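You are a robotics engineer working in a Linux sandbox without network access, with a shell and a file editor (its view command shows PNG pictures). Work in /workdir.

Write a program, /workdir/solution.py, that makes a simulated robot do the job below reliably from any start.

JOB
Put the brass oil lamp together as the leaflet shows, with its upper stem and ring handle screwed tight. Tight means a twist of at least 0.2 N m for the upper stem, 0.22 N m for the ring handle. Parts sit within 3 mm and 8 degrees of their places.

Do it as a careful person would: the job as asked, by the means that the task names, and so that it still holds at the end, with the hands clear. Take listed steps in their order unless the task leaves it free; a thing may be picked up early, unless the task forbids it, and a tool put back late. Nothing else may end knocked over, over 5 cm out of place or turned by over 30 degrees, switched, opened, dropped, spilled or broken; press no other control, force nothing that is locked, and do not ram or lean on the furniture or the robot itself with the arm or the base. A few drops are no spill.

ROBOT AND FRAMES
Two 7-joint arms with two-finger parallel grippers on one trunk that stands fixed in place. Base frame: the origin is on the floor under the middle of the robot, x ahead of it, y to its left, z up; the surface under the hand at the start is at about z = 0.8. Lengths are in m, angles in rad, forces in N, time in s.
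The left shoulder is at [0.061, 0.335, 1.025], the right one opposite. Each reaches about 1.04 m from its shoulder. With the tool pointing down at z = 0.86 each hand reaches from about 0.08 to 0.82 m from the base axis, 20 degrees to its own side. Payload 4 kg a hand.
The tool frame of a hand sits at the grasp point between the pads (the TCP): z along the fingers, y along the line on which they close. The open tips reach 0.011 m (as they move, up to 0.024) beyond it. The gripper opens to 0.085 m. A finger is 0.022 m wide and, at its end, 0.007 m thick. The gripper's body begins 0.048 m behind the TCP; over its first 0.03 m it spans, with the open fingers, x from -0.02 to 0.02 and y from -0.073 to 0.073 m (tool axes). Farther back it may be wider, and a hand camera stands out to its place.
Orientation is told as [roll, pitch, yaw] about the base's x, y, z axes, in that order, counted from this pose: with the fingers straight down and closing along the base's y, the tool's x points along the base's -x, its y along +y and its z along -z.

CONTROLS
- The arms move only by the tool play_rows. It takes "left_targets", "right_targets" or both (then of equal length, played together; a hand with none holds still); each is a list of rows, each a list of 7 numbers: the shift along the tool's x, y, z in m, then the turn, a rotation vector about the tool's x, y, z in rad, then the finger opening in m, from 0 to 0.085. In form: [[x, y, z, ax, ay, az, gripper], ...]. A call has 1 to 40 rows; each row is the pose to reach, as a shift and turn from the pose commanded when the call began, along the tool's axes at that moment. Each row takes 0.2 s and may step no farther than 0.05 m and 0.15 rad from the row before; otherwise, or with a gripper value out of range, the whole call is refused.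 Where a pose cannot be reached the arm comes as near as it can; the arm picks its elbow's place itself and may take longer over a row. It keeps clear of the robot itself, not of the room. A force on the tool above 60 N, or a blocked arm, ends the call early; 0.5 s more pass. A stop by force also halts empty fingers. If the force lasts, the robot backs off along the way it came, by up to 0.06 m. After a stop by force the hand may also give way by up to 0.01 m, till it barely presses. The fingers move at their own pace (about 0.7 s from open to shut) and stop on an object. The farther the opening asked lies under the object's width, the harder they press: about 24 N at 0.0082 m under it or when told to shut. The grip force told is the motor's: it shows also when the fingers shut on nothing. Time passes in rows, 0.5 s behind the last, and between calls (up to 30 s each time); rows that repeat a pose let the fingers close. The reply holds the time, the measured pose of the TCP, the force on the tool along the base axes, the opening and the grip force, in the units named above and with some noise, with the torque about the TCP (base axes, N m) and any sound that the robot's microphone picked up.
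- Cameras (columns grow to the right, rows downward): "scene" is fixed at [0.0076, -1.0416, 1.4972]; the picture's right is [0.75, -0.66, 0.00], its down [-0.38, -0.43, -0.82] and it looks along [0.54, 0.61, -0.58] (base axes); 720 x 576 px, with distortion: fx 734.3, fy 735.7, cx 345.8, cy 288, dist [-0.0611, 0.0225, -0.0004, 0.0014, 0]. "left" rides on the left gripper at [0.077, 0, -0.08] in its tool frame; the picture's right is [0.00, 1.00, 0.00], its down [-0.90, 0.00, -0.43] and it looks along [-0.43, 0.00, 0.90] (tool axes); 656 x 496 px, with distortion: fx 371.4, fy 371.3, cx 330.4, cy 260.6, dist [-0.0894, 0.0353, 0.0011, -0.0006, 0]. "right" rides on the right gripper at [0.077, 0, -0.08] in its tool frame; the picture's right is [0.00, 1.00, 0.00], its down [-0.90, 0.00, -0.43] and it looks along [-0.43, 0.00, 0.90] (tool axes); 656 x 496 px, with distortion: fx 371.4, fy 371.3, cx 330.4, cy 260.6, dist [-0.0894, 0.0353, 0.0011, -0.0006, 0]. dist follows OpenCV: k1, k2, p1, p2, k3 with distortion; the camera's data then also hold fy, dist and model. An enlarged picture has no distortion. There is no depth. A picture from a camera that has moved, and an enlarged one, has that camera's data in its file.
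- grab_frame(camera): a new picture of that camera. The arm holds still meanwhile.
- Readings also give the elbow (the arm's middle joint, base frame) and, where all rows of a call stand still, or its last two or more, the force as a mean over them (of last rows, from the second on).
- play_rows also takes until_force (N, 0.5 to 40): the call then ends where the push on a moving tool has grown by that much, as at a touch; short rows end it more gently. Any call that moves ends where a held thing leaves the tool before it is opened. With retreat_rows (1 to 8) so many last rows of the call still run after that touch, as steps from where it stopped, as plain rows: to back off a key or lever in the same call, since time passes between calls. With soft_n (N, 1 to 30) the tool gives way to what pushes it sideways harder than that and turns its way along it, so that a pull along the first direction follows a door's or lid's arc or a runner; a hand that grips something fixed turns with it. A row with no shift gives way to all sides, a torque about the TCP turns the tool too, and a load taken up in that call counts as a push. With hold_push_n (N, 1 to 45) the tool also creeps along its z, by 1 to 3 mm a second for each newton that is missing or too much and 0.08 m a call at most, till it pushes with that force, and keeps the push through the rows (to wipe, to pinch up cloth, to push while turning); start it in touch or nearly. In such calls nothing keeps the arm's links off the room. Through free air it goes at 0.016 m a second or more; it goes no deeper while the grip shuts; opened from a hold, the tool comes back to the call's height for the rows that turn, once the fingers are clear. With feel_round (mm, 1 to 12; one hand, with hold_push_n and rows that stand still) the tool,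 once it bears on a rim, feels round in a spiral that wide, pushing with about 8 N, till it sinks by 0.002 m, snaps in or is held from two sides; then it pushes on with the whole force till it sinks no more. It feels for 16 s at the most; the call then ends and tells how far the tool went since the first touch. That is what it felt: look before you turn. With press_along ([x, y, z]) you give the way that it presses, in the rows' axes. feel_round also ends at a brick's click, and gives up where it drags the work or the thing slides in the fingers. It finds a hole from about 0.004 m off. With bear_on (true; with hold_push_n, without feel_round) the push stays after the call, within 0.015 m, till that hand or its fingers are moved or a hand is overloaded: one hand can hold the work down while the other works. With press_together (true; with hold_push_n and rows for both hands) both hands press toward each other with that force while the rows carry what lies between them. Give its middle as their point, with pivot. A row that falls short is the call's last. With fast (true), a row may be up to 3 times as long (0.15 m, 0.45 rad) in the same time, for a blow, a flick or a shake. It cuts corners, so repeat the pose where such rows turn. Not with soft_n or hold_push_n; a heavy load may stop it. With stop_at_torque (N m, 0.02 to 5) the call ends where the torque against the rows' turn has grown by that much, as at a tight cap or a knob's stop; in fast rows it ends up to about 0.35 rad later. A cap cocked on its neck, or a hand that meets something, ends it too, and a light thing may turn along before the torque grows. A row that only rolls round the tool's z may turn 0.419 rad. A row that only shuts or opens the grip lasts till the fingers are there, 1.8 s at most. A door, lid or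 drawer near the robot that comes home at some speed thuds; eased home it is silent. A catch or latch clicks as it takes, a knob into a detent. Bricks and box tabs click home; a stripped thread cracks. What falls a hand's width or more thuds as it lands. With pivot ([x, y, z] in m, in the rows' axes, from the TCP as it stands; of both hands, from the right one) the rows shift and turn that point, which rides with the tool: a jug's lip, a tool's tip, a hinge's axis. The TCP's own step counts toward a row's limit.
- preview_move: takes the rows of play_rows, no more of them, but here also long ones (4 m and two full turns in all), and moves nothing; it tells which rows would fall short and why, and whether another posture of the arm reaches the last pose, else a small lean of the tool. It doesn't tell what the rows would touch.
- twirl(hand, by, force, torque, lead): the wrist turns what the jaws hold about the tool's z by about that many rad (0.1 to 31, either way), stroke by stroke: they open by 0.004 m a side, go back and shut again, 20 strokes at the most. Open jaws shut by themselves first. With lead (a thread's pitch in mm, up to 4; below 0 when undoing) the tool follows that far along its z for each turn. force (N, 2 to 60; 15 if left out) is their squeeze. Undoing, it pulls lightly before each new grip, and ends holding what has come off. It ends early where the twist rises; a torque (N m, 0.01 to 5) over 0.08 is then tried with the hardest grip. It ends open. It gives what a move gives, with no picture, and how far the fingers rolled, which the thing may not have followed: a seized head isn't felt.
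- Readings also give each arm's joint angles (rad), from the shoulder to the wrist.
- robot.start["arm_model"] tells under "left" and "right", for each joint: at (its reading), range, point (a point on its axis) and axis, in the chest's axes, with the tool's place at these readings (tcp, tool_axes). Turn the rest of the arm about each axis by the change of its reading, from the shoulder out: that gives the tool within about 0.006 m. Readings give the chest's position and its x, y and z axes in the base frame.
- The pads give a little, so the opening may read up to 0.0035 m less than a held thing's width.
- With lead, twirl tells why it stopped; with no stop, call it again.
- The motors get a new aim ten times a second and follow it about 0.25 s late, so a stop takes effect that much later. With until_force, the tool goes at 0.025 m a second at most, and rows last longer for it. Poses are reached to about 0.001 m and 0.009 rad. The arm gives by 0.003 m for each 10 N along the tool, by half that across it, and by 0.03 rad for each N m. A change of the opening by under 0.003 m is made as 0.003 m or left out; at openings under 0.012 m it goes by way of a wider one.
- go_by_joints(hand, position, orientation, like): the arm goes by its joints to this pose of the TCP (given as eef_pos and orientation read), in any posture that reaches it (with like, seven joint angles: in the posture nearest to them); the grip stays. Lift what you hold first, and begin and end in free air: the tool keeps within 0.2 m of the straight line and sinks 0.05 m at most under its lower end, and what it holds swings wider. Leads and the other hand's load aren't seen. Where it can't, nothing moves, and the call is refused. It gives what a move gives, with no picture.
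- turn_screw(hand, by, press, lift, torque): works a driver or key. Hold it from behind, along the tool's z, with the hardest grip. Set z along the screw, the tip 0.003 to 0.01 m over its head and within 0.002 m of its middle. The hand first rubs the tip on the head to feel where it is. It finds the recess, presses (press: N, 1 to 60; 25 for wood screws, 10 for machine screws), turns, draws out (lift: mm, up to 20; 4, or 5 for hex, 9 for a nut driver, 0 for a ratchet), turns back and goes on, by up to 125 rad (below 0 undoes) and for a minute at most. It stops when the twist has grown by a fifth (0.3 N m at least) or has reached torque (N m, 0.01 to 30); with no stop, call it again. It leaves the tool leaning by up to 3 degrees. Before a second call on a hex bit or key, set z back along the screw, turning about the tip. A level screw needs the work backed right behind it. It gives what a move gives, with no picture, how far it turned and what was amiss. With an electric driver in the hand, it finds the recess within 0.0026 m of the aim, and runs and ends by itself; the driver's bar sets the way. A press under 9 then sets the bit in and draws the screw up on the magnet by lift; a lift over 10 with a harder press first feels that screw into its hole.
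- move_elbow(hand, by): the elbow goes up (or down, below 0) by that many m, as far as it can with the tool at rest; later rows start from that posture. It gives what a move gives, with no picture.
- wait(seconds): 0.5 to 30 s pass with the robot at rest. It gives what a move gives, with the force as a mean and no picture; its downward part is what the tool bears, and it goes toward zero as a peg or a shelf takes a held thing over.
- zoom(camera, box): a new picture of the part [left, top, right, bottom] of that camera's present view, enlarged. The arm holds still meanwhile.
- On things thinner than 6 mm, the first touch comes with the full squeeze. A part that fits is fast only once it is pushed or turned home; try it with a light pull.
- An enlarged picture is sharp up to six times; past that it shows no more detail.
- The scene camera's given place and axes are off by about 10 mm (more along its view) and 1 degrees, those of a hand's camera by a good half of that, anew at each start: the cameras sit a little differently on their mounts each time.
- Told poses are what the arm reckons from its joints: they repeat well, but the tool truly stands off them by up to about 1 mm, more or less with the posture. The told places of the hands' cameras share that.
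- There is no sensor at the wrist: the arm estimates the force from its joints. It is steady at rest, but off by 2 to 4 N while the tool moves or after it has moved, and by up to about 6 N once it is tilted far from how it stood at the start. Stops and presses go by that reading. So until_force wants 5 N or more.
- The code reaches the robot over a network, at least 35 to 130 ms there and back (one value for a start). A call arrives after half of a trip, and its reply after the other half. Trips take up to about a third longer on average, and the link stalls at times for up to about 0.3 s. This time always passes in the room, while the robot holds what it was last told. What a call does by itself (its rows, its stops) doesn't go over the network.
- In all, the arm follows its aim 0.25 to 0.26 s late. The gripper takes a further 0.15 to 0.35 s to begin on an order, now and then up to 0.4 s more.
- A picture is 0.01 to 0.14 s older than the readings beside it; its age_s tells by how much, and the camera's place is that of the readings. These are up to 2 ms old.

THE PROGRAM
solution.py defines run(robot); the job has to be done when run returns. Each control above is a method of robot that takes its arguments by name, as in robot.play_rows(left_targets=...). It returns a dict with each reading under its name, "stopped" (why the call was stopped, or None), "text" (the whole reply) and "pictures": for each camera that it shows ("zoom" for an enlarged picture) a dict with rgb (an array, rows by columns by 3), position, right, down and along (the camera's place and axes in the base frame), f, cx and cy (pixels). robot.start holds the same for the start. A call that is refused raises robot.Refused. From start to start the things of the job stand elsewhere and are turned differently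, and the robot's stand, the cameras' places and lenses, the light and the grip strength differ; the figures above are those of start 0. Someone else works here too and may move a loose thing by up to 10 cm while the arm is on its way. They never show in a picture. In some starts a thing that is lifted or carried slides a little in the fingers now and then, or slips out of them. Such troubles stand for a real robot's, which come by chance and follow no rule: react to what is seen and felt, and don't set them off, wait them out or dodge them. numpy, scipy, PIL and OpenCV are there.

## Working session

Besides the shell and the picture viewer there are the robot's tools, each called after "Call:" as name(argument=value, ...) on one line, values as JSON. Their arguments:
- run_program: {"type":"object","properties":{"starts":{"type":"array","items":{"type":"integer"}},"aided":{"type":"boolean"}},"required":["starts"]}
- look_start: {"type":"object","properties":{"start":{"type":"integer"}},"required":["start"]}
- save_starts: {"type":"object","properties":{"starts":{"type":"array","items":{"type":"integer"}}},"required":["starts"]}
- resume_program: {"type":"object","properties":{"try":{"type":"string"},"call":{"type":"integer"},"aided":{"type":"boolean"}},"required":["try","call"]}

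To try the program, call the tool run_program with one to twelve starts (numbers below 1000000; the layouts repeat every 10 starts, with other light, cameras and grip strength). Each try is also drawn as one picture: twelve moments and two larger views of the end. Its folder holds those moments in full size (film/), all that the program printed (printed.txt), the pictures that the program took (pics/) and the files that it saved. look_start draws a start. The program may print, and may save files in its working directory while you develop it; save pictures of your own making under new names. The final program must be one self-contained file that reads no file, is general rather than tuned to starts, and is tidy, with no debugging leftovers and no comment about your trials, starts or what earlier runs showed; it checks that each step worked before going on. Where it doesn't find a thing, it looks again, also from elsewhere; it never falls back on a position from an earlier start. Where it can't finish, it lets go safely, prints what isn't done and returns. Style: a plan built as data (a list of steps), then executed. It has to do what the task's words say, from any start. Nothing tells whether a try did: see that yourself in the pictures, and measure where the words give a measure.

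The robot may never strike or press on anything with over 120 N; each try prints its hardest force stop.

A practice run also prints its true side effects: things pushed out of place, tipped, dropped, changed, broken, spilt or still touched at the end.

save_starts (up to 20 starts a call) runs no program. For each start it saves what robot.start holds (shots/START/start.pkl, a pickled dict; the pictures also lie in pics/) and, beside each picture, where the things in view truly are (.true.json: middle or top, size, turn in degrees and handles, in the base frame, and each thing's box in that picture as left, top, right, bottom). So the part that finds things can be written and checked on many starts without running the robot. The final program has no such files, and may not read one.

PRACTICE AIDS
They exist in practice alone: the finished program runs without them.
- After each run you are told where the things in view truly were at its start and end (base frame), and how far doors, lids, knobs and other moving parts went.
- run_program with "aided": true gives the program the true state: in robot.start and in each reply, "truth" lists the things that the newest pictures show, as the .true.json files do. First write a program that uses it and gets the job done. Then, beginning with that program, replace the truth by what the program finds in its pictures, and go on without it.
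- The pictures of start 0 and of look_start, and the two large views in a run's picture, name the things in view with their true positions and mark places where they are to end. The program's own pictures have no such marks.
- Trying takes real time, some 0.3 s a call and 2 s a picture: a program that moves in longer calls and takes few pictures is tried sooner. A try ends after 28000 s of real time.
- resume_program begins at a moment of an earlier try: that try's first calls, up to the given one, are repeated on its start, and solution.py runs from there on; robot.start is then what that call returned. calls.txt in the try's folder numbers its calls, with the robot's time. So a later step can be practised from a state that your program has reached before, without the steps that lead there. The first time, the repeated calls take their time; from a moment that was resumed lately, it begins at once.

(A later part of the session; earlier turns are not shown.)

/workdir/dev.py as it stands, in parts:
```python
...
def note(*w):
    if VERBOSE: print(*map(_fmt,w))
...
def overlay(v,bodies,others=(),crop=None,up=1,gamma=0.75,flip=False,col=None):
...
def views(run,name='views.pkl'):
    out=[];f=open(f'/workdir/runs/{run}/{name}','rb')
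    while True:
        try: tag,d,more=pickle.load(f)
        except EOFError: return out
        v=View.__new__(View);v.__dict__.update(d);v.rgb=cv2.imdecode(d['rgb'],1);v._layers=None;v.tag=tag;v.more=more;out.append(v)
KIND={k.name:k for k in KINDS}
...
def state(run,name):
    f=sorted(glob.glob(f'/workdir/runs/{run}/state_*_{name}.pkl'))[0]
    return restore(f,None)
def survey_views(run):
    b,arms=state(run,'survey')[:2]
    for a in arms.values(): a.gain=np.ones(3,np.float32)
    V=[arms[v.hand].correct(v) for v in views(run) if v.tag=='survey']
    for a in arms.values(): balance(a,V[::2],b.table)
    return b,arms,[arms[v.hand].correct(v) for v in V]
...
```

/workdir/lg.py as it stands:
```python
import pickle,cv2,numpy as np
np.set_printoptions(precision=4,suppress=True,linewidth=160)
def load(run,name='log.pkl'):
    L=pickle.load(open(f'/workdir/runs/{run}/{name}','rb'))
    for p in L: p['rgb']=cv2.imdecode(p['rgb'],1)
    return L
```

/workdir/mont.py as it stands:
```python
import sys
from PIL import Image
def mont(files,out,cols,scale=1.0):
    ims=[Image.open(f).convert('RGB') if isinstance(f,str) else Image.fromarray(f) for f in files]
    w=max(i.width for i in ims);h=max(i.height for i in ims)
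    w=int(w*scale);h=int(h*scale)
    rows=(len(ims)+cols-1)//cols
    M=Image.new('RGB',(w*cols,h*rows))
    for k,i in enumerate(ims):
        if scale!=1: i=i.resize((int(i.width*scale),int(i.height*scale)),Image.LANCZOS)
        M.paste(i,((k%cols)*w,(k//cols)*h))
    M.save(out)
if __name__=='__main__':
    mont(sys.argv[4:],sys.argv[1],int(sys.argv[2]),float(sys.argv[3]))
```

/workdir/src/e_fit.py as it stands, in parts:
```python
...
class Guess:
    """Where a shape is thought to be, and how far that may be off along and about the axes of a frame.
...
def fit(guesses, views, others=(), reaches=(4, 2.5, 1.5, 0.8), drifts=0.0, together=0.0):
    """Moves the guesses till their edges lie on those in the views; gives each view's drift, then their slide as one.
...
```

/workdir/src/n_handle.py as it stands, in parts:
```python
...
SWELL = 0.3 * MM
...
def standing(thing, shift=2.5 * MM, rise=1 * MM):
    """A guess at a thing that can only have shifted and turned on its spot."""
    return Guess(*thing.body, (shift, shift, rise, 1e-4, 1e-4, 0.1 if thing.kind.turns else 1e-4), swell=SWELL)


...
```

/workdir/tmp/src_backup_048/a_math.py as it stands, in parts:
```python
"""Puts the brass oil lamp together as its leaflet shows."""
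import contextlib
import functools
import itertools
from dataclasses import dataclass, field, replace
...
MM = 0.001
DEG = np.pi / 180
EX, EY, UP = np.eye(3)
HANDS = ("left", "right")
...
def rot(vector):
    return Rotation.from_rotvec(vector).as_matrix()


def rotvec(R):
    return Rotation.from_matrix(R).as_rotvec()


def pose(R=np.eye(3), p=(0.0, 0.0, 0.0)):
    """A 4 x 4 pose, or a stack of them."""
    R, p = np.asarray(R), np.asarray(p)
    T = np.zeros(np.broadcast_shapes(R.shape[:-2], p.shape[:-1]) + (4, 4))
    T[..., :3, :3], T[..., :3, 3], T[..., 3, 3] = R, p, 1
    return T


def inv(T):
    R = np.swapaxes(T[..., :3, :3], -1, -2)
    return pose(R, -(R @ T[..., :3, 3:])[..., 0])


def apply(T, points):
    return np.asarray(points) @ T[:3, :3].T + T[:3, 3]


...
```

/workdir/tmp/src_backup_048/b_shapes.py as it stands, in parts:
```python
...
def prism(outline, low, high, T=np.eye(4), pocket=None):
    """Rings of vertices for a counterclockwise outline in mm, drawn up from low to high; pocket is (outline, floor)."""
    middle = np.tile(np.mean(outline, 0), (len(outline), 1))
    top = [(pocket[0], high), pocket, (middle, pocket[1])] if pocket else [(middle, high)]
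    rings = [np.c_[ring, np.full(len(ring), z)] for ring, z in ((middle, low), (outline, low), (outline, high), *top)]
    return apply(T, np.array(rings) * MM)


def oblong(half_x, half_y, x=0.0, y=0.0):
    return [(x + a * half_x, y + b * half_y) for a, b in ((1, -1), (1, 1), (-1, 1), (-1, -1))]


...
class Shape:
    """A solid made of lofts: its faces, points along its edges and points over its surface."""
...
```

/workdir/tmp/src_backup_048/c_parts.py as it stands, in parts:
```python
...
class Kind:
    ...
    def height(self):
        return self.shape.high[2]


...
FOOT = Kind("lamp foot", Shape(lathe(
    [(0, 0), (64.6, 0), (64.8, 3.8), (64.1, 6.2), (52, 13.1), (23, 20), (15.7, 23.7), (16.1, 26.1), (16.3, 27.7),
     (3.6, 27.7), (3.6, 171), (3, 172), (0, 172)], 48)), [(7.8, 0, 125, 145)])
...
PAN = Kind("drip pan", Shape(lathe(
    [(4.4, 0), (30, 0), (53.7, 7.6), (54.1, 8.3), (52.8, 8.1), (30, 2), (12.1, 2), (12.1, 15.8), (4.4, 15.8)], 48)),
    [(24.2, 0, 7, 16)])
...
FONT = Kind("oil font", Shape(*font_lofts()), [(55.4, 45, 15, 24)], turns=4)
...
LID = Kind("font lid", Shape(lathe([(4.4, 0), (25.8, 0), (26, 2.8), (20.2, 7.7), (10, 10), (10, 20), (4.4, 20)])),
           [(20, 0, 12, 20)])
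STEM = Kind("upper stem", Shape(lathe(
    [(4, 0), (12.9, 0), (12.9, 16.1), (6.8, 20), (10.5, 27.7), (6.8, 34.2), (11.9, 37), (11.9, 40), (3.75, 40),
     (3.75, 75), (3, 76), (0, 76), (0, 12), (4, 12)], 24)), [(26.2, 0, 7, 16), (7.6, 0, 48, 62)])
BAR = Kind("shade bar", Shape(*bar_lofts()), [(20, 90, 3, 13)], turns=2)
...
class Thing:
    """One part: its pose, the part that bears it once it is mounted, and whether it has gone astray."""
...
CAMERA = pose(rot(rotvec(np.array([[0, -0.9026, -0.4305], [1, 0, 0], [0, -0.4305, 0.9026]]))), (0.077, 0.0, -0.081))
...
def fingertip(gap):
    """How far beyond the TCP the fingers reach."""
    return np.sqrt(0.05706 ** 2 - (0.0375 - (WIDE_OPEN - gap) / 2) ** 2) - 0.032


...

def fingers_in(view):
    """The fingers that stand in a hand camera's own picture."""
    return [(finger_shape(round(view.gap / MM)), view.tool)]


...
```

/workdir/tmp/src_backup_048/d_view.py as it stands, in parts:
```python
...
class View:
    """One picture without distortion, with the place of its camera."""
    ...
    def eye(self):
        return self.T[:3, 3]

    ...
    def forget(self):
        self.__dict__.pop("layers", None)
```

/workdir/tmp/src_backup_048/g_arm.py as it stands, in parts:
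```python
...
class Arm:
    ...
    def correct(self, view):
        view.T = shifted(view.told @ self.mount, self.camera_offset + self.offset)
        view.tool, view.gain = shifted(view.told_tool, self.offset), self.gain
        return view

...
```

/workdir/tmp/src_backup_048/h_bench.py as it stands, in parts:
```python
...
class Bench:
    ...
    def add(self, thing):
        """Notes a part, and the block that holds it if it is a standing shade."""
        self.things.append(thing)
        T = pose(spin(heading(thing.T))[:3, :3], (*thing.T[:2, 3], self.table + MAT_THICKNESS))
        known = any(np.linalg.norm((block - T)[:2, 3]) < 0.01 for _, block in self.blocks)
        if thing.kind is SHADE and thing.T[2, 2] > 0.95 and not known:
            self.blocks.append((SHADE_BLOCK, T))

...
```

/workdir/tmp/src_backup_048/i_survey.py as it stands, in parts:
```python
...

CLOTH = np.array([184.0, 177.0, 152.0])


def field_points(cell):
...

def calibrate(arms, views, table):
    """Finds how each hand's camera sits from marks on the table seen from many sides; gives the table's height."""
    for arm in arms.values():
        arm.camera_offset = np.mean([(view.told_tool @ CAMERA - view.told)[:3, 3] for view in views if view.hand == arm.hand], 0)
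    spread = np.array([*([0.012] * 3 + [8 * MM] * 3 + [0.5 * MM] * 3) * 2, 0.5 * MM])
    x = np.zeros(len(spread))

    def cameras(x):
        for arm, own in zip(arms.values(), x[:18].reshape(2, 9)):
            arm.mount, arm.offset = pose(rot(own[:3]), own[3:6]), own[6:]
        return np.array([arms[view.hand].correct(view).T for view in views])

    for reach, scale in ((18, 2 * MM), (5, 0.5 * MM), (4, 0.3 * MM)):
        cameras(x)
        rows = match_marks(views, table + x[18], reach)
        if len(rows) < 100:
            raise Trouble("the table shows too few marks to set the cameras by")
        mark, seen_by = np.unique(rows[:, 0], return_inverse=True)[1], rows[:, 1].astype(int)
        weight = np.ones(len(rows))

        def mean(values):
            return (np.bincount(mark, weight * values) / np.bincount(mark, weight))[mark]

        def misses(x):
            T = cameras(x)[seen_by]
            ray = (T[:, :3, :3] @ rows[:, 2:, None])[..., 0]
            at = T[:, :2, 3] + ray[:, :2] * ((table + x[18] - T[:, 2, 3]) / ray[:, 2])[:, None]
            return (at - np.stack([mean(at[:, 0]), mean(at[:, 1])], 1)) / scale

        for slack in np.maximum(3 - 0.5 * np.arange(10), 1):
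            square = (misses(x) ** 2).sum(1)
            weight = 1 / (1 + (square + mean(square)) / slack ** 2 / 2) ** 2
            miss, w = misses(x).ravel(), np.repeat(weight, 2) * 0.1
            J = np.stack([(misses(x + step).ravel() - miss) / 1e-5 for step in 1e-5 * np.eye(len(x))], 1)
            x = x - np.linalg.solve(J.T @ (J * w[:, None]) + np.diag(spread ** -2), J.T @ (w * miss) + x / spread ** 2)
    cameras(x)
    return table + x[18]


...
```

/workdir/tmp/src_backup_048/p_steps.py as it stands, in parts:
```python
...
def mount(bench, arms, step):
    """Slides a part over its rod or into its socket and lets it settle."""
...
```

```bash
cd /workdir && cat > tmp/t60.py <<'EOF'
from dev import *
ims=[]
tip=fingertip(0.085)/MM
PADS=Shape(*[prism(oblong(11,3.5,0,side*46),tip-37,tip) for side in (1,-1)])
for s,h in (('64','right'),('69','right'),('68','left')):
    b,arms,V=survey_views('048_start'+s)
    V=[v for v in V if v.hand==h]
    v=V[4]
    print(v.gap)
    med=np.median([v.rgb for v in V],0).astype(np.uint8)
    T=v.tool; v.tool=pose(p=(0,0,-5))
    for rgb in (v.rgb,med):
        v.rgb=rgb
        im=overlay(v,[(PADS,T)],up=3,gamma=.5)
        ims.append(np.concatenate([im[750:1300,250:750],im[750:1300,1250:1750]],1))
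mont(ims,'tmp/o.png',2,.8)
EOF
python3 -m tmp.t60; cat src/b_shapes.py
```

```text
0.0853
0.0851
0.0852

# ---------------------------------------------------------------- shapes

def lathe(profile, sides=32, T=np.eye(4), flutes=(0, 0.0)):
    """Rings of vertices for a closed (radius, height) profile given in mm, counterclockwise."""
    r, z = np.array(profile, float).T[:, :, None] * MM
    a = np.arange(sides) * 2 * np.pi / sides
    r = r * (1 - flutes[1] * np.abs(np.sin(flutes[0] * a / 2)))
    return apply(T, np.stack([r * np.cos(a), r * np.sin(a), z + 0 * a], -1))


def prism(outline, low, high, T=np.eye(4), pocket=None):
    """Rings of vertices for a counterclockwise outline in mm, drawn up from low to high; pocket is (outline, floor)."""
    middle = np.tile(np.mean(outline, 0), (len(outline), 1))
    top = [(pocket[0], high), pocket, (middle, pocket[1])] if pocket else [(middle, high)]
    rings = [np.c_[ring, np.full(len(ring), z)] for ring, z in ((middle, low), (outline, low), (outline, high), *top)]
    return apply(T, np.array(rings) * MM)


def oblong(half_x, half_y, x=0.0, y=0.0):
    return [(x + a * half_x, y + b * half_y) for a, b in ((1, -1), (1, 1), (-1, 1), (-1, -1))]


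def tube(a, b, radius):
    """A round bar between two points given in mm."""
    length = np.linalg.norm(np.subtract(b, a))
    T = pose(swing(UP, np.subtract(b, a)), np.array(a) * MM)
    return lathe([(0, 0), (radius, 0), (radius, length), (0, length)], 12, T)


class Shape:
    """A solid made of lofts: its faces, points along its edges and points over its surface."""

    def __init__(self, *lofts):
        faces, normals, edges = [], [], []
        for V in lofts:
            ahead, above = np.roll(V, -1, 1), np.roll(V, -1, 0)
            quads = np.stack([V, ahead, np.roll(ahead, -1, 0), above], 2)
            N = np.cross(quads[:, :, 2] - V, above - ahead)
            real = np.linalg.norm(N, axis=-1) > 1e-10
            N = unit(N)
            faces.append(quads[real])
            normals.append(N[real])
            for end, axis in ((ahead, 0), (above, 1)):
                keep = real & np.roll(real, 1, axis) & (np.linalg.norm(end - V, axis=-1) > 1e-6)
                edges.append(np.stack([V, end, N, np.roll(N, 1, axis)], 2)[keep])
        self.faces, self.normals = np.concatenate(faces), np.concatenate(normals)
        self.vertices = thin_out(self.faces.reshape(-1, 3), 0.2 * MM)
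        self.low, self.high = self.vertices.min(0), self.vertices.max(0)
        self.middle = (self.low + self.high) / 2
        self.radius = np.linalg.norm(self.vertices - self.middle, axis=1).max()
        self._sample_edges(np.concatenate(edges))
        self._clouds = {}

    def _sample_edges(self, edges):
        a, b = edges[:, 0], edges[:, 1]
        length = np.linalg.norm(b - a, axis=1)
        count = np.ceil(length / np.clip(self.radius / 20, 1 * MM, 2.5 * MM)).astype(int)
        k = np.repeat(np.arange(len(a)), count)
        along = (np.arange(len(k)) - np.repeat(np.cumsum(count) - count, count) + 0.5) / count[k]
        self.edge_at = a[k] + (b - a)[k] * along[:, None]
        self.edge_along, self.edge_length = unit(b - a)[k], (length / count)[k]
        self.edge_normals = edges[k, 2:]
        self.edge_sharp = angle_between(edges[k, 2], edges[k, 3]) > 50 * DEG

    def cloud(self, cell):
        """Points over the surface, about one cell apart."""
        if cell not in self._clouds:
            sides = np.linalg.norm(self.faces - np.roll(self.faces, -1, 1), axis=2)
            counts = np.ceil(np.maximum(sides[:, :2], sides[:, 2:]) / cell * 1.3).astype(int) + 1
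            points = []
            for n, m in np.unique(counts, axis=0):
                u, v = (g.ravel() for g in np.meshgrid(np.linspace(0, 1, n), np.linspace(0, 1, m)))
                mix = np.stack([(1 - u) * (1 - v), u * (1 - v), u * v, (1 - u) * v], 1)
                points.append((mix @ self.faces[(counts == (n, m)).all(1)]).reshape(-1, 3))
            self._clouds[cell] = thin_out(np.concatenate(points), cell)
        return self._clouds[cell]
```

View /workdir/tmp/o.png

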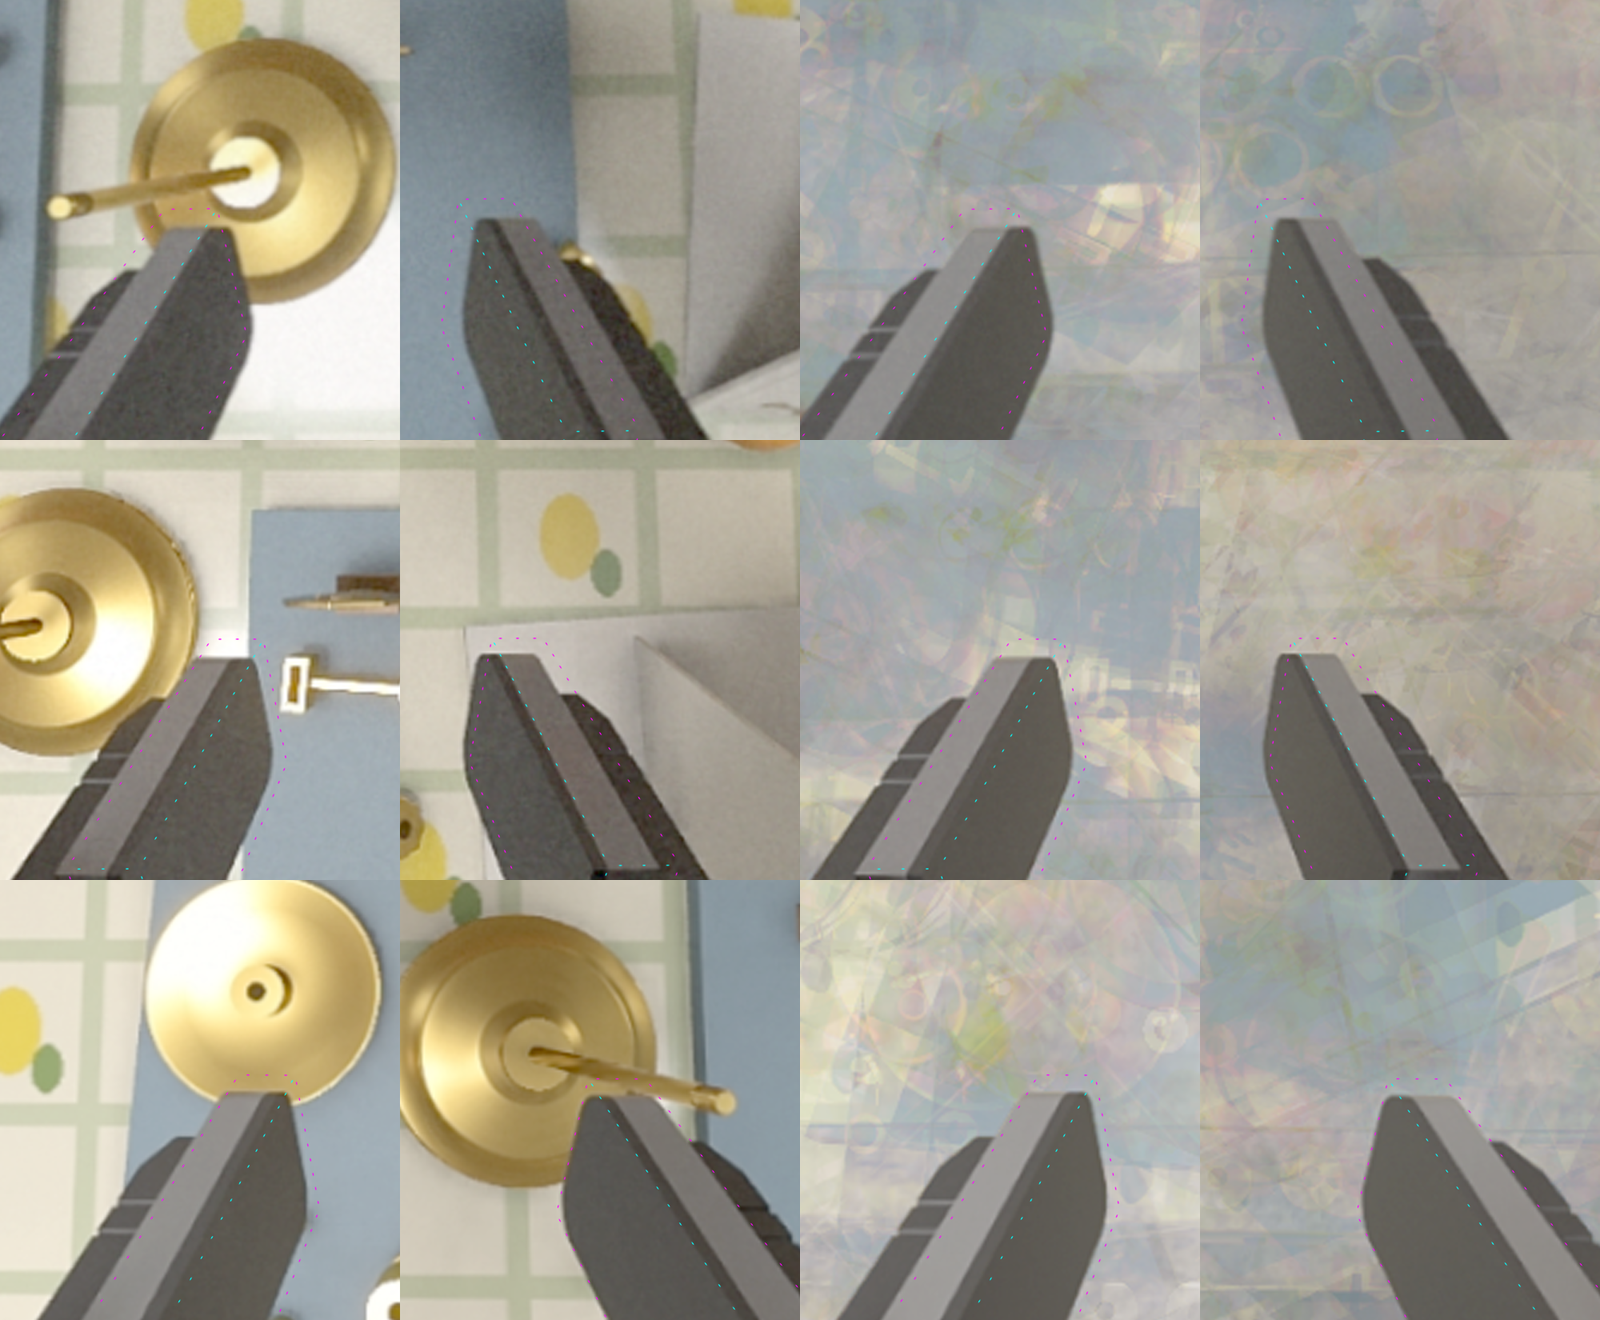

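```bash
cd /workdir && cat > tmp/t61.py <<'EOF'
from dev import *
import copy
def pads(gap,r=4.0,thick=7.3,wide=11,dz=0):
    tip=fingertip(gap)/MM+dz;a=np.linspace(0,np.pi/2,6)
    corner=np.c_[wide-r+r*np.cos(a),tip-r+r*np.sin(a)]
    outline=np.r_[[(wide,tip-37.5)],corner,corner[::-1]*(-1,1),[(-wide,tip-37.5)]]
    edge=pose(rot(EX*np.pi/2));y=gap/2/MM
    return Shape(prism(outline,y,y+thick,edge),prism(outline,-y-thick,-y,edge))
def medians():
    out=[]
    for s in range(60,70):
        b,arms,V=survey_views('048_start%d'%s)
        for h in HANDS:
            W=[v for v in V[::2] if v.hand==h]
            v=copy.copy(W[0]);v.forget();v.__dict__.pop('brass',None)
            v.rgb=np.median([w.rgb for w in W],0).astype(np.uint8);v.gap=np.mean([w.gap for w in W])
            v.T=CAMERA@arms[h].mount;v.tool=pose(p=(0,0,-5));v.name='%d%s'%(s,h[0]);v.mount=arms[h].mount
            out.append(v.__dict__)
    pickle.dump(out,open('tmp/medians.pkl','wb'))
def loaded():
    out=[]
    for d in pickle.load(open('tmp/medians.pkl','rb')):
        v=View.__new__(View);v.__dict__.update(d);out.append(v)
    return out
if __name__=='__main__':
    if not os.path.exists('tmp/medians.pkl'): medians()
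    ims=[];R=[]
    for v in loaded():
        g=Guess(pads(.085,*map(float,sys.argv[1:])),np.eye(4),(3*MM,3*MM,3*MM,.005,.005,.005),np.eye(4),0.0)
        fit([g],[v],[],(4,2.5,1.5,.8,.5))
        d=g.T[:3,3]*1000;R.append([*d,*(d@CAMERA[:3,:3]),*rotvec(g.T[:3,:3])/DEG,g.support])
        print(v.name,'%.1f'%(v.gap*1000),np.round(R[-1],2))
        if len(ims)<4:
            im=overlay(v,[(g.shape,g.T)],up=4,gamma=.5);ims.append(np.concatenate([im[1000:1750,300:1000],im[1000:1750,1650:2350]],1))
    print(np.mean(R,0).round(2),np.std(R,0).round(2))
    mont(ims,'tmp/o.png',2,.6)
EOF
python3 -m tmp.t61
```

```text
60l 85.3 [ 0.32  0.17 -0.96  0.17  0.12 -1.    0.01 -0.02 -0.01  0.47]
60r 85.3 [-0.7   0.6  -0.93  0.6   1.03 -0.54  0.05  0.01 -0.03  0.51]
61l 85.2 [ 0.34 -0.1  -1.76 -0.1   0.45 -1.74 -0.01 -0.01  0.03  0.44]
61r 85.2 [ 0.24  0.62 -1.33  0.62  0.36 -1.31  0.07  0.01 -0.    0.47]
62l 85.3 [ 0.85  0.55 -1.51  0.55 -0.12 -1.73 -0.01  0.03 -0.02  0.44]
62r 85.3 [ 0.67  1.59 -1.55  1.59  0.06 -1.69  0.05  0.05 -0.    0.48]
63l 85.1 [-0.3  -0.88 -0.57 -0.88  0.52 -0.38  0.05  0.01 -0.03  0.49]
63r 85.1 [ 1.3   0.74 -1.2   0.74 -0.66 -1.64 -0.03 -0.01  0.05  0.49]
64l 85.3 [ 0.06 -0.31 -1.16 -0.31  0.44 -1.07 -0.05  0.01  0.06  0.49]
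64r 85.3 [ 0.58  2.01 -1.38  2.01  0.07 -1.49 -0.02 -0.01  0.04  0.49]
65l 85.1 [ 0.64  0.35 -1.24  0.35 -0.05 -1.39 -0.13 -0.01  0.11  0.52]
65r 85.1 [ 0.99 -0.29 -1.13 -0.29 -0.4  -1.45 -0.02  0.01  0.07  0.5 ]
66l 85.0 [ 0.98 -0.23 -1.56 -0.23 -0.22 -1.83 -0.03 -0.03  0.03  0.45]
66r 85.0 [-0.49  0.82 -0.91  0.82  0.83 -0.61 -0.02 -0.    0.01  0.5 ]
67l 85.3 [-0.23 -0.54 -0.96 -0.54  0.62 -0.76  0.02 -0.01 -0.02  0.51]
67r 85.3 [ 1.32  0.39 -0.85  0.39 -0.83 -1.34 -0.    0.01  0.02  0.47]
68l 85.2 [-0.01 -0.71 -0.89 -0.71  0.39 -0.8  -0.02  0.    0.07  0.52]
68r 85.2 [ 0.38 -0.06 -0.61 -0.06 -0.08 -0.71  0.04 -0.01 -0.02  0.44]
69l 85.1 [ 0.54  0.42 -1.14  0.42  0.01 -1.26  0.01  0.02 -0.03  0.51]
69r 85.1 [-0.06 -1.6  -0.24 -1.6   0.16 -0.19  0.02  0.04 -0.06  0.51]
[ 0.37  0.18 -1.09  0.18  0.13 -1.15 -0.    0.    0.01  0.49] [0.55 0.81 0.36 0.81 0.45 0.48 0.04 0.02 0.04 0.03]
```

View /workdir/tmp/o.png

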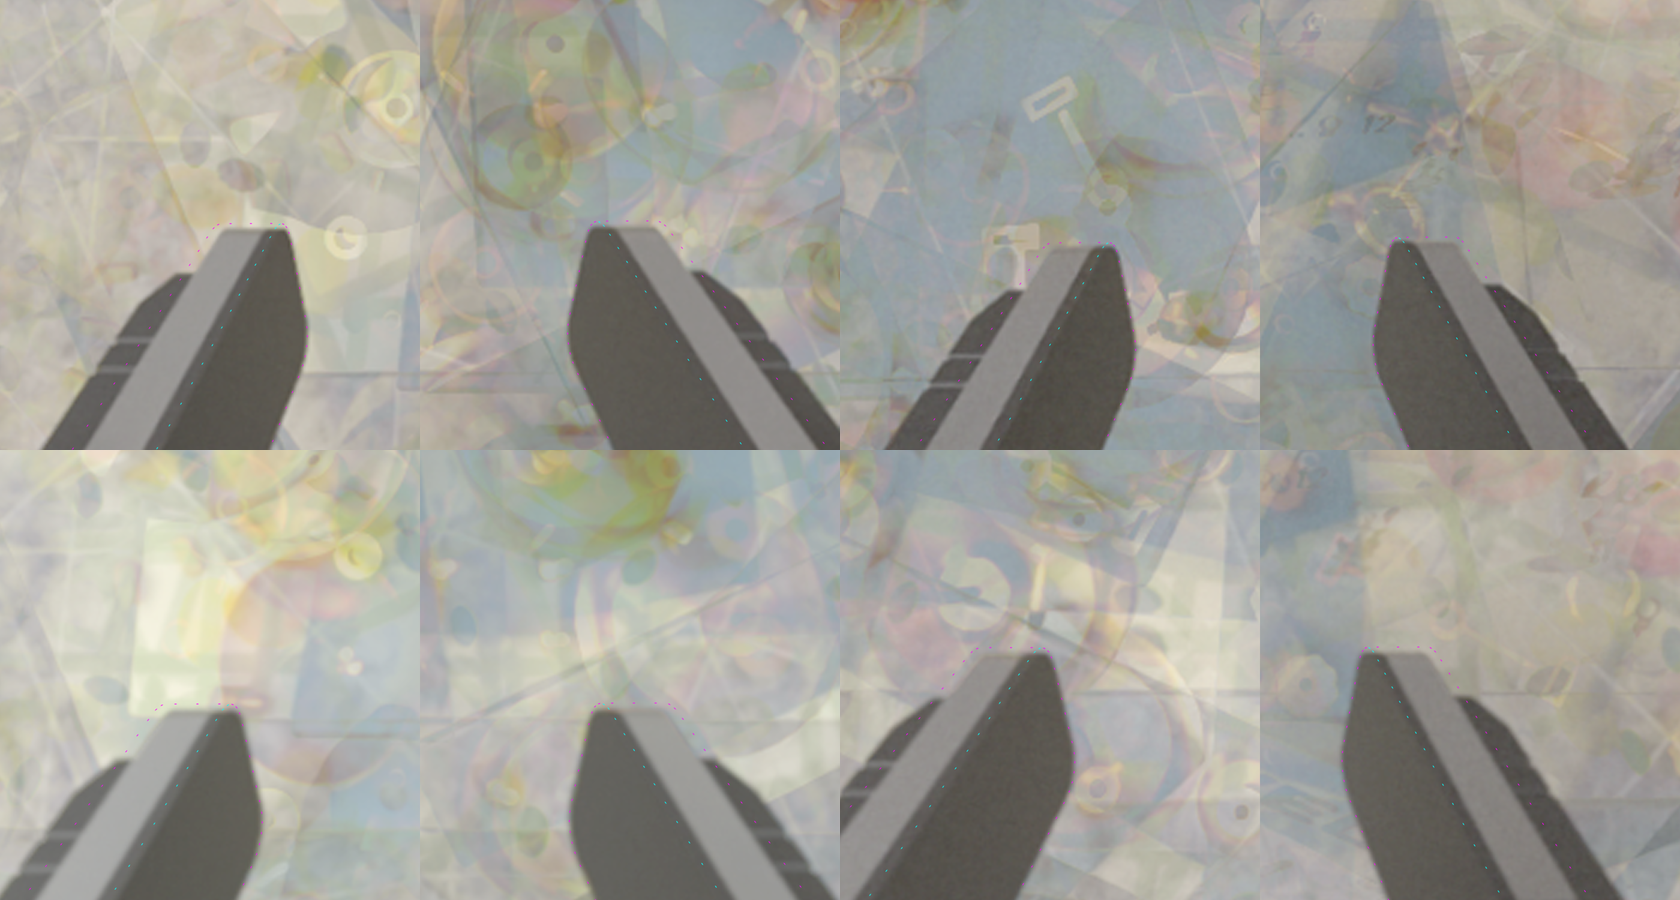

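```bash
cd /workdir && cat > tmp/t62.py <<'EOF'
from tmp.t61 import *
V=loaded()[::3]
def pads(r,thick,wide,inner,gap=.085):
    tip=fingertip(gap)/MM;a=np.linspace(0,np.pi/2,6)
    corner=np.c_[wide-r+r*np.cos(a),tip-r+r*np.sin(a)]
    outline=np.r_[[(wide,tip-37.5)],corner,corner[::-1]*(-1,1),[(-wide,tip-37.5)]]
    edge=pose(rot(EX*np.pi/2));y=gap/2/MM+inner
    return Shape(prism(outline,y,y+thick,edge),prism(outline,-y-thick,-y,edge))
def score(p,show=False):
    S=pads(*p);R=[]
    for v in V:
        g=Guess(S,np.eye(4),(3*MM,3*MM,3*MM,.005,.005,.005),np.eye(4),0.0)
        fit([g],[v],[],(4,2.5,1.5,.8,.5));R.append([*g.T[:3,3]*1000,g.support])
    if show: print(np.round(p,2),np.mean(R,0).round(2),np.std(R,0).round(2))
    return np.mean(R,0)[3]
p=np.array([5,6.3,11,0.]);best=score(p,1)
for step in (1,.5,.25):
    for _ in range(2):
        for k in range(4):
            for sg in (1,-1):
                q=p.copy();q[k]+=sg*step*(1,.6,.4,.4)[k];s=score(q)
                if s>best: p,best=q,s
    score(p,1)
ims=[]
for v in V[:4]:
    g=Guess(pads(*p),np.eye(4),(3*MM,3*MM,3*MM,.005,.005,.005),np.eye(4),0.0);fit([g],[v],[],(4,2.5,1.5,.8,.5))
    im=overlay(v,[(g.shape,g.T)],up=3,gamma=.5);ims.append(np.concatenate([im[850:,100:800],im[850:,1200:1900]],1))
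mont(ims,'tmp/o.png',2,.6)
EOF
python3 -m tmp.t62
```

```text
[ 5.   6.3 11.   0. ] [ 0.64  0.34 -1.09  0.71] [0.35 0.88 0.31 0.04]
[ 6.   6.3 11.   0. ] [ 0.64  0.35 -0.98  0.74] [0.35 0.89 0.29 0.05]
[ 5.5  6.6 10.8  0.2] [ 0.12  0.35 -0.56  0.77] [0.34 0.89 0.26 0.04]
[ 5.25  6.75 10.8   0.3 ] [-0.15  0.33 -0.4   0.77] [0.35 0.89 0.27 0.04]
```

View /workdir/tmp/o.png

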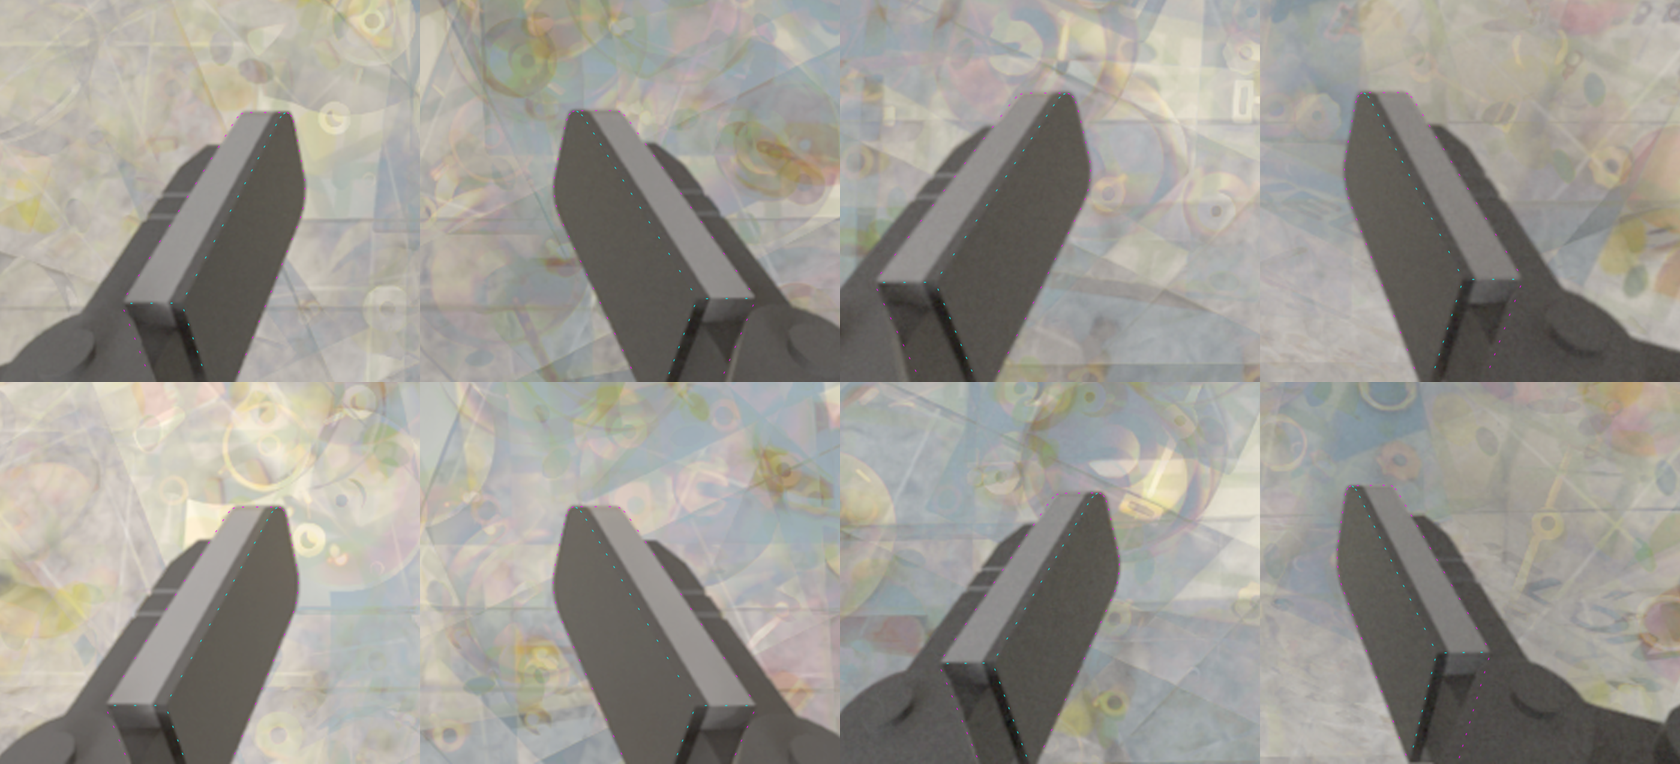

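```bash
cd /workdir && head -20 src/a_math.py && cat > tmp/e101.py <<'EOF'
from tmp.ed import *
sub('c_parts','''def fingers_in(view):
''','''def open_pads():
    """The two pads of the open hand, with their rounded ends."""
    around = np.linspace(0, np.pi / 2, 6)
    corner = np.c_[5.55 + 5.25 * np.cos(around), 5.35 + 5.25 * np.sin(around)]
    outline = np.r_[[(10.8, -26.9)], corner, corner[::-1] * (-1, 1), [(-10.8, -26.9)]]
    return Shape(*[prism(outline, y, y + 6.75, pose(rot(EX * np.pi / 2))) for y in (42.8, -49.55)])


def fingers_in(view):
''')
sub('i_survey','''def calibrate(arms, views, table):
    """Finds how each hand's camera sits from marks on the table seen from many sides; gives the table's height."""
''','''def grasp_point(arm, views):
    """Where a hand's camera sees the TCP, in its own axes, from the open pads that stay the same in all its pictures."""
    own = [view for view in views if view.hand == arm.hand]
    view = copy.copy(own[0])
    view.rgb = np.median([view.rgb for view in own], 0).astype(np.uint8)
    view.T, view.tool = CAMERA @ arm.mount, pose(p=-UP)
    pads = Guess(open_pads(), np.eye(4), (3 * MM,) * 3 + (0.005,) * 3, np.eye(4))
    fit([pads], [view], reaches=(4, 2.5, 1.5, 0.8, 0.5))
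    note("pads", arm.hand, pads.support, pads.T[:3, 3] / MM)  # dev
    return apply(inv(view.T), pads.T[:3, 3]) if pads.support > 0.5 else None


def calibrate(arms, views, table):
    """Finds how each hand's camera sits from its pads and from marks on the table seen from many sides; gives the table's height."""
''')
sub('i_survey','''        weight = np.ones(len(rows))

''','''        weight = np.ones(len(rows))
        tcps = [(arm, tcp) for arm in arms.values() if reach < 10 and (tcp := grasp_point(arm, views)) is not None]

''')
sub('i_survey','''        for slack in np.maximum(3 - 0.5 * np.arange(10), 1):
            square = (misses(x) ** 2).sum(1)
            weight = 1 / (1 + (square + mean(square)) / slack ** 2 / 2) ** 2
            miss, w = misses(x).ravel(), np.repeat(weight, 2) * 0.1
            J = np.stack([(misses(x + step).ravel() - miss) / 1e-5 for step in 1e-5 * np.eye(len(x))], 1)
            x = x - np.linalg.solve(J.T @ (J * w[:, None]) + np.diag(spread ** -2), J.T @ (w * miss) + x / spread ** 2)
''','''        def errors(x):
            marks = misses(x) * np.sqrt(0.1 * weight)[:, None]
            return np.concatenate([marks.ravel(), x / spread, *(apply(CAMERA @ arm.mount, tcp) / PAD_ERROR for arm, tcp in tcps)])

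        for slack in np.maximum(3 - 0.5 * np.arange(10), 1):
            square = (misses(x) ** 2).sum(1)
            weight = 1 / (1 + (square + mean(square)) / slack ** 2 / 2) ** 2
            error = errors(x)
            J = np.stack([(errors(x + step) - error) / 1e-5 for step in 1e-5 * np.eye(len(x))], 1)
            x = x - np.linalg.solve(J.T @ J, J.T @ error)
        note("calibrated", len(rows), np.median(np.sqrt(square)) * scale / MM)  # dev
''')
sub('i_survey','''CLOTH = np.array([184.0, 177.0, 152.0])
''','''CLOTH = np.array([184.0, 177.0, 152.0])
PAD_ERROR = np.array([0.15, 0.05, 0.15]) * MM
''')
sub('a_math','import contextlib\n','import contextlib\nimport copy\n')
EOF
python3 -m tmp.e101
cat > tmp/t63.py <<'EOF'
"""recalibrate with the pads; drift between the arms and lateral offset of held parts, before and after"""
from dev import *
import dev,copy
def measure(vs,arms,old):
    m=vs[0].more;a=arms[vs[0].hand]
    vs=[arms[v.hand].correct(copy.copy(v)) for v in vs]
    tool=vs[0].tool
    kind,host=KIND[m['kind']],Thing(KIND[m['host']],m['H'].copy())
    rest=[Thing(KIND[n],T.copy()) for n,T in m['others']]
    foot=next(t for t in rest+[host] if t.kind is FOOT)
    mounted=[t for t in rest+[host] if np.linalg.norm((t.T-foot.T)[:2,3])<0.065 and (t.kind is FOOT or t.T[2,3]>0.825)]
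    big=[t for t in mounted if t.kind in (FOOT,PAN,FONT,LID,STEM,BAR)]
    held=Guess(kind.shape,tool@inv(m['tool'])@m['T'],(1.5*MM,1.5*MM,1.5*MM,.015,.1,.015),tool,SWELL)
    g=[standing(t,.6*MM,.7*MM) for t in big]
    _,drift,slid=fit([held,*g],vs,[t.body for t in rest if t not in big]+fingers_in(vs[0]),(5,3,1.5,.8,.5),(0,2*MM),3*MM)
    return np.r_[apply(inv(tool),apply(held.T,held.shape.middle*(0,0,1)))[1],drift,(g[0].T)[:3,3]]*1000,held.support,np.mean([x.support for x in g if x.shown.sum()>0])
for s in sys.argv[1:]:
    run='048_start'+s
    b,old=state(run,'survey');new=state(run,'survey')[1]
    A=views(run)
    for a in new.values(): a.mount=np.eye(4);a.offset=np.zeros(3)
    S=[v for v in A if v.tag=='survey'][::2]
    dev.VERBOSE=False
    L=[];dev.note=lambda *w:L.append(' '.join(map(dev._fmt,w)))
    table=calibrate(new,S,0.8)
    print(s,'table %.2f -> %.2f'%(b.table*1000,table*1000),L[1:3],L[-1])
    for h in HANDS: print('   ',h,'rot',(rotvec(old[h].mount[:3,:3])/DEG).round(2),(rotvec(new[h].mount[:3,:3])/DEG).round(2),'off',(new[h].offset*1000).round(1))
    V=[v for v in A if v.tag=='sight'];seen=set();R=[]
    for vs in zip(V[::2],V[1::2]):
        k=vs[0].more['kind']
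        if k in seen or k in ('lamp shade','ring handle','wick holder'): continue
        seen.add(k)
        R.append([vs[0].hand,measure(vs,old,1),measure(vs,new,0)])
    for n in (1,2):
        X=np.array([r[n][0] for r in R])
        print('   ','old new'.split()[n-1],'y',X[:,0].round(1),'drift rms',np.sqrt((X[:,1:4]**2).mean(0)).round(1),'lamp sd',X[:,4:].std(0).round(1),'support %.2f %.2f'%(np.mean([r[n][1] for r in R]),np.mean([r[n][2] for r in R])),flush=True)
EOF
export OMP_NUM_THREADS=1 OPENBLAS_NUM_THREADS=1
(python3 -m tmp.t63 60 61 62 67 > tmp/a.txt 2>&1 & python3 -m tmp.t63 64 65 66 68 69 > tmp/b.txt 2>&1; wait); cat tmp/a.txt tmp/b.txt | sed 's/  */ /g'
```

```text
"""Puts the brass oil lamp together as its leaflet shows."""
import contextlib
import functools
import itertools
from dataclasses import dataclass, field, replace

import cv2
import numpy as np
from scipy import ndimage, stats
from scipy.spatial import ConvexHull, cKDTree
from scipy.spatial.transform import Rotation, Slerp

cv2.setNumThreads(1)

MM = 0.001
DEG = np.pi / 180
EX, EY, UP = np.eye(3)
HANDS = ("left", "right")
SIDE = {"left": 1, "right": -1}

60 table 800.28 -> 800.37 ['pads left 0.81 [-0.4514 0.1961 0.6144]', 'pads right 0.78 [-1.2563 0.6898 0.4389]'] calibrated 1611 0.32
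 left rot [0.32 0.39 0.09] [0.29 0.42 0.09] off [-0.1 0.1 -0.4]
 right rot [0.45 0.24 0.31] [0.29 0.31 0.34] off [ 0.1 -0.1 0.1]
 old y [0.9 0.5 0.4 0.9 0.9 0.2 0.6 0.4] drift rms [0.7 0.8 1.2] lamp sd [ 0.8 0.7 28.5] support 0.77 0.76
 new y [ 0.7 0.3 0.2 0.7 0.7 -0.4 0. -0.1] drift rms [0.5 0.5 0.8] lamp sd [ 0.4 0.5 28.4] support 0.77 0.77
61 table 800.37 -> 800.19 ['pads left 0.76 [-0.5081 0.0902 -0.4144]', 'pads right 0.77 [-0.5652 0.6489 0.417 ]'] calibrated 1223 0.33
 left rot [0.4 0.26 0.03] [0.31 0.25 0.04] off [ 0.2 -0.2 0.2]
 right rot [-0.5 0.49 -0.1 ] [-0.57 0.54 -0.09] off [-0.2 0.2 -0.4]
 old y [ 0.8 0.7 0.3 0.1 -0.4 -0.6 0.3 0.1] drift rms [0.2 0.8 0.4] lamp sd [ 0.1 0.8 28.7] support 0.71 0.74
 new y [ 0.9 0.7 0.3 0.2 -0.9 -1.2 -0.3 -0.4] drift rms [0.2 0.8 0.5] lamp sd [ 0.3 0.8 28.7] support 0.71 0.75
62 table 800.52 -> 800.41 ['pads left 0.73 [-0.0004 0.4269 0.5664]', 'pads right 0.73 [-0.0535 1.6874 0.5732]'] calibrated 1213 0.41
 left rot [ 0.08 -0.06 0.19] [0.06 0.01 0.2 ] off [-0.1 0.1 -0.3]
 right rot [-0.23 0.38 0.17] [-0.28 0.55 0.21] off [ 0.1 -0.1 -0.1]
 old y [1.2 1. 0.9 0.9 1.9 1.2 0.8 1.5] drift rms [1.3 1. 0.6] lamp sd [ 0.6 0.6 28.7] support 0.75 0.77
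 new y [ 0.6 0.4 0.4 0.4 0.3 -0.4 0.2 -0.1] drift rms [1. 0.8 0.8] lamp sd [ 0.4 0.3 28.7] support 0.75 0.78
67 table 800.27 -> 800.30 ['pads left 0.83 [-0.9486 -0.311 0.3324]', 'pads right 0.70 [0.5616 0.3806 0.1953]'] calibrated 1089 0.35
 left rot [-0.3 0.56 0.27] [-0.41 0.48 0.28] off [ 0.2 0.1 -0.1]
 right rot [-0.34 -0.12 -0.22] [-0.27 -0.08 -0.2 ] off [-0.2 -0.1 -0.2]
 old y [-1.2 -0.1 -0.3 -0.3 0.5 -0.2] drift rms [0.8 1.3 1. ] lamp sd [ 0.6 0.8 31.2] support 0.74 0.77
 new y [-0.7 0.4 0.2 0.2 0.2 0.2] drift rms [0.6 1.4 0.9] lamp sd [ 0.5 0.8 31.2] support 0.74 0.76
64 table 800.04 -> 799.98 ['pads left 0.80 [-0.2754 0.5495 0.2616]', 'pads right 0.74 [1.726 0.9376 0.4447]'] calibrated 1257 0.68
 left rot [0.07 0.74 0.66] [-0.02 0.7 0.65] off [ 0.1 -0.2 0.1]
 right rot [ 0.57 -0.09 0.99] [0.43 0.19 1.09] off [-0.1 0.2 -0.1]
 old y [ 0.4 0.7 0.5 -0. 2.3 1.7 2.5 2.1] drift rms [2.7 1.8 1.2] lamp sd [ 0.6 1.2 28.6] support 0.75 0.75
 new y [ 0.5 0.8 0.7 0.1 0.4 -0.3 0.5 0.1] drift rms [2. 1.6 1.3] lamp sd [ 0.8 1. 28.6] support 0.75 0.73
65 table 800.57 -> 800.48 ['pads left 0.80 [0.7905 0.1521 0.7095]', 'pads right 0.71 [ 0.6302 -0.1908 0.3596]'] calibrated 1540 0.36
 left rot [ 0.14 -0.28 -0.16] [ 0.21 -0.22 -0.14] off [-0.1 0.3 -0.4]
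 right rot [-0.19 0.1 0.03] [-0.17 0.08 0.02] off [ 0.1 -0.3 -0.1]
 old y [ 0.5 1.3 1.1 0.8 0.7 -0.4 0.5 -0.5] drift rms [1.3 0.7 0.6] lamp sd [ 0.7 0.6 28.9] support 0.78 0.77
 new y [-0.1 0.8 0.6 0.3 0.2 -0.2 0. -0.3] drift rms [1.5 0.7 0.4] lamp sd [ 0.6 0.5 28.9] support 0.78 0.78
66 table 800.47 -> 800.41 ['pads left 0.78 [-0.0549 -0.3452 0.0911]', 'pads right 0.79 [0.0517 1.0418 0.5372]'] calibrated 1184 0.36
 left rot [ 0.01 -0.46 0.29] [-0.01 -0.49 0.29] off [-0. -0.2 -0.2]
 right rot [0.06 0.19 0.42] [0.06 0.28 0.46] off [ 0. 0.2 -0.2]
 old y [ 1.2 0.1 0.1 -0. 1.2 0.3 -0.2 -0.2] drift rms [1.1 0.7 0.6] lamp sd [ 0.4 0.4 28.7] support 0.70 0.76
 new y [ 1.4 0.4 0.4 0.3 0.6 -0.5 0.1 0.1] drift rms [1. 0.7 0.7] lamp sd [ 0.3 0.3 28.7] support 0.70 0.76
68 table 800.55 -> 800.64 ['pads left 0.77 [-0.0688 -0.4749 0.4102]', 'pads right 0.72 [0.0928 0.1574 0.9246]'] calibrated 1160 0.48
 left rot [-0.51 -0.47 -0.13] [-0.47 -0.55 -0.12] off [-0.4 0.3 -0.2]
 right rot [-0.07 -0. -0.32] [-0.1 -0.01 -0.31] off [ 0.4 -0.3 -0.4]
 old y [-0. 0.1 -0.6 -0.6 0.6 0.1] drift rms [0.9 1. 1.1] lamp sd [ 0.4 0.4 31. ] support 0.71 0.78
 new y [ 0.4 0.6 -0. -0.1 0.7 0.2] drift rms [0.7 0.7 1. ] lamp sd [ 0.2 0.4 31. ] support 0.71 0.79
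69 table 800.36 -> 800.53 ['pads left 0.78 [-0.4499 0.4091 0.5461]', 'pads right 0.76 [-0.6261 -0.9777 1.3629]'] calibrated 1556 0.37
 left rot [-0.02 0.33 -0.31] [-0.04 0.37 -0.3 ] off [ 0.1 0.6 -0.1]
 right rot [ 0.11 0.6 -0.01] [0.04 0.4 0.02] off [-0.1 -0.6 -0.5]
 old y [ 1. 1.6 1. 0.9 -1.8 -0.6 0.8 -2. ] drift rms [2.1 0.9 1. ] lamp sd [ 0.3 0.8 28.5] support 0.78 0.79
 new y [ 0.6 1.1 0.5 0.4 -0.3 -0.1 0.3 -0.3] drift rms [0.9 0.9 0.5] lamp sd [ 0.5 0.7 28.4] support 0.79 0.79
```

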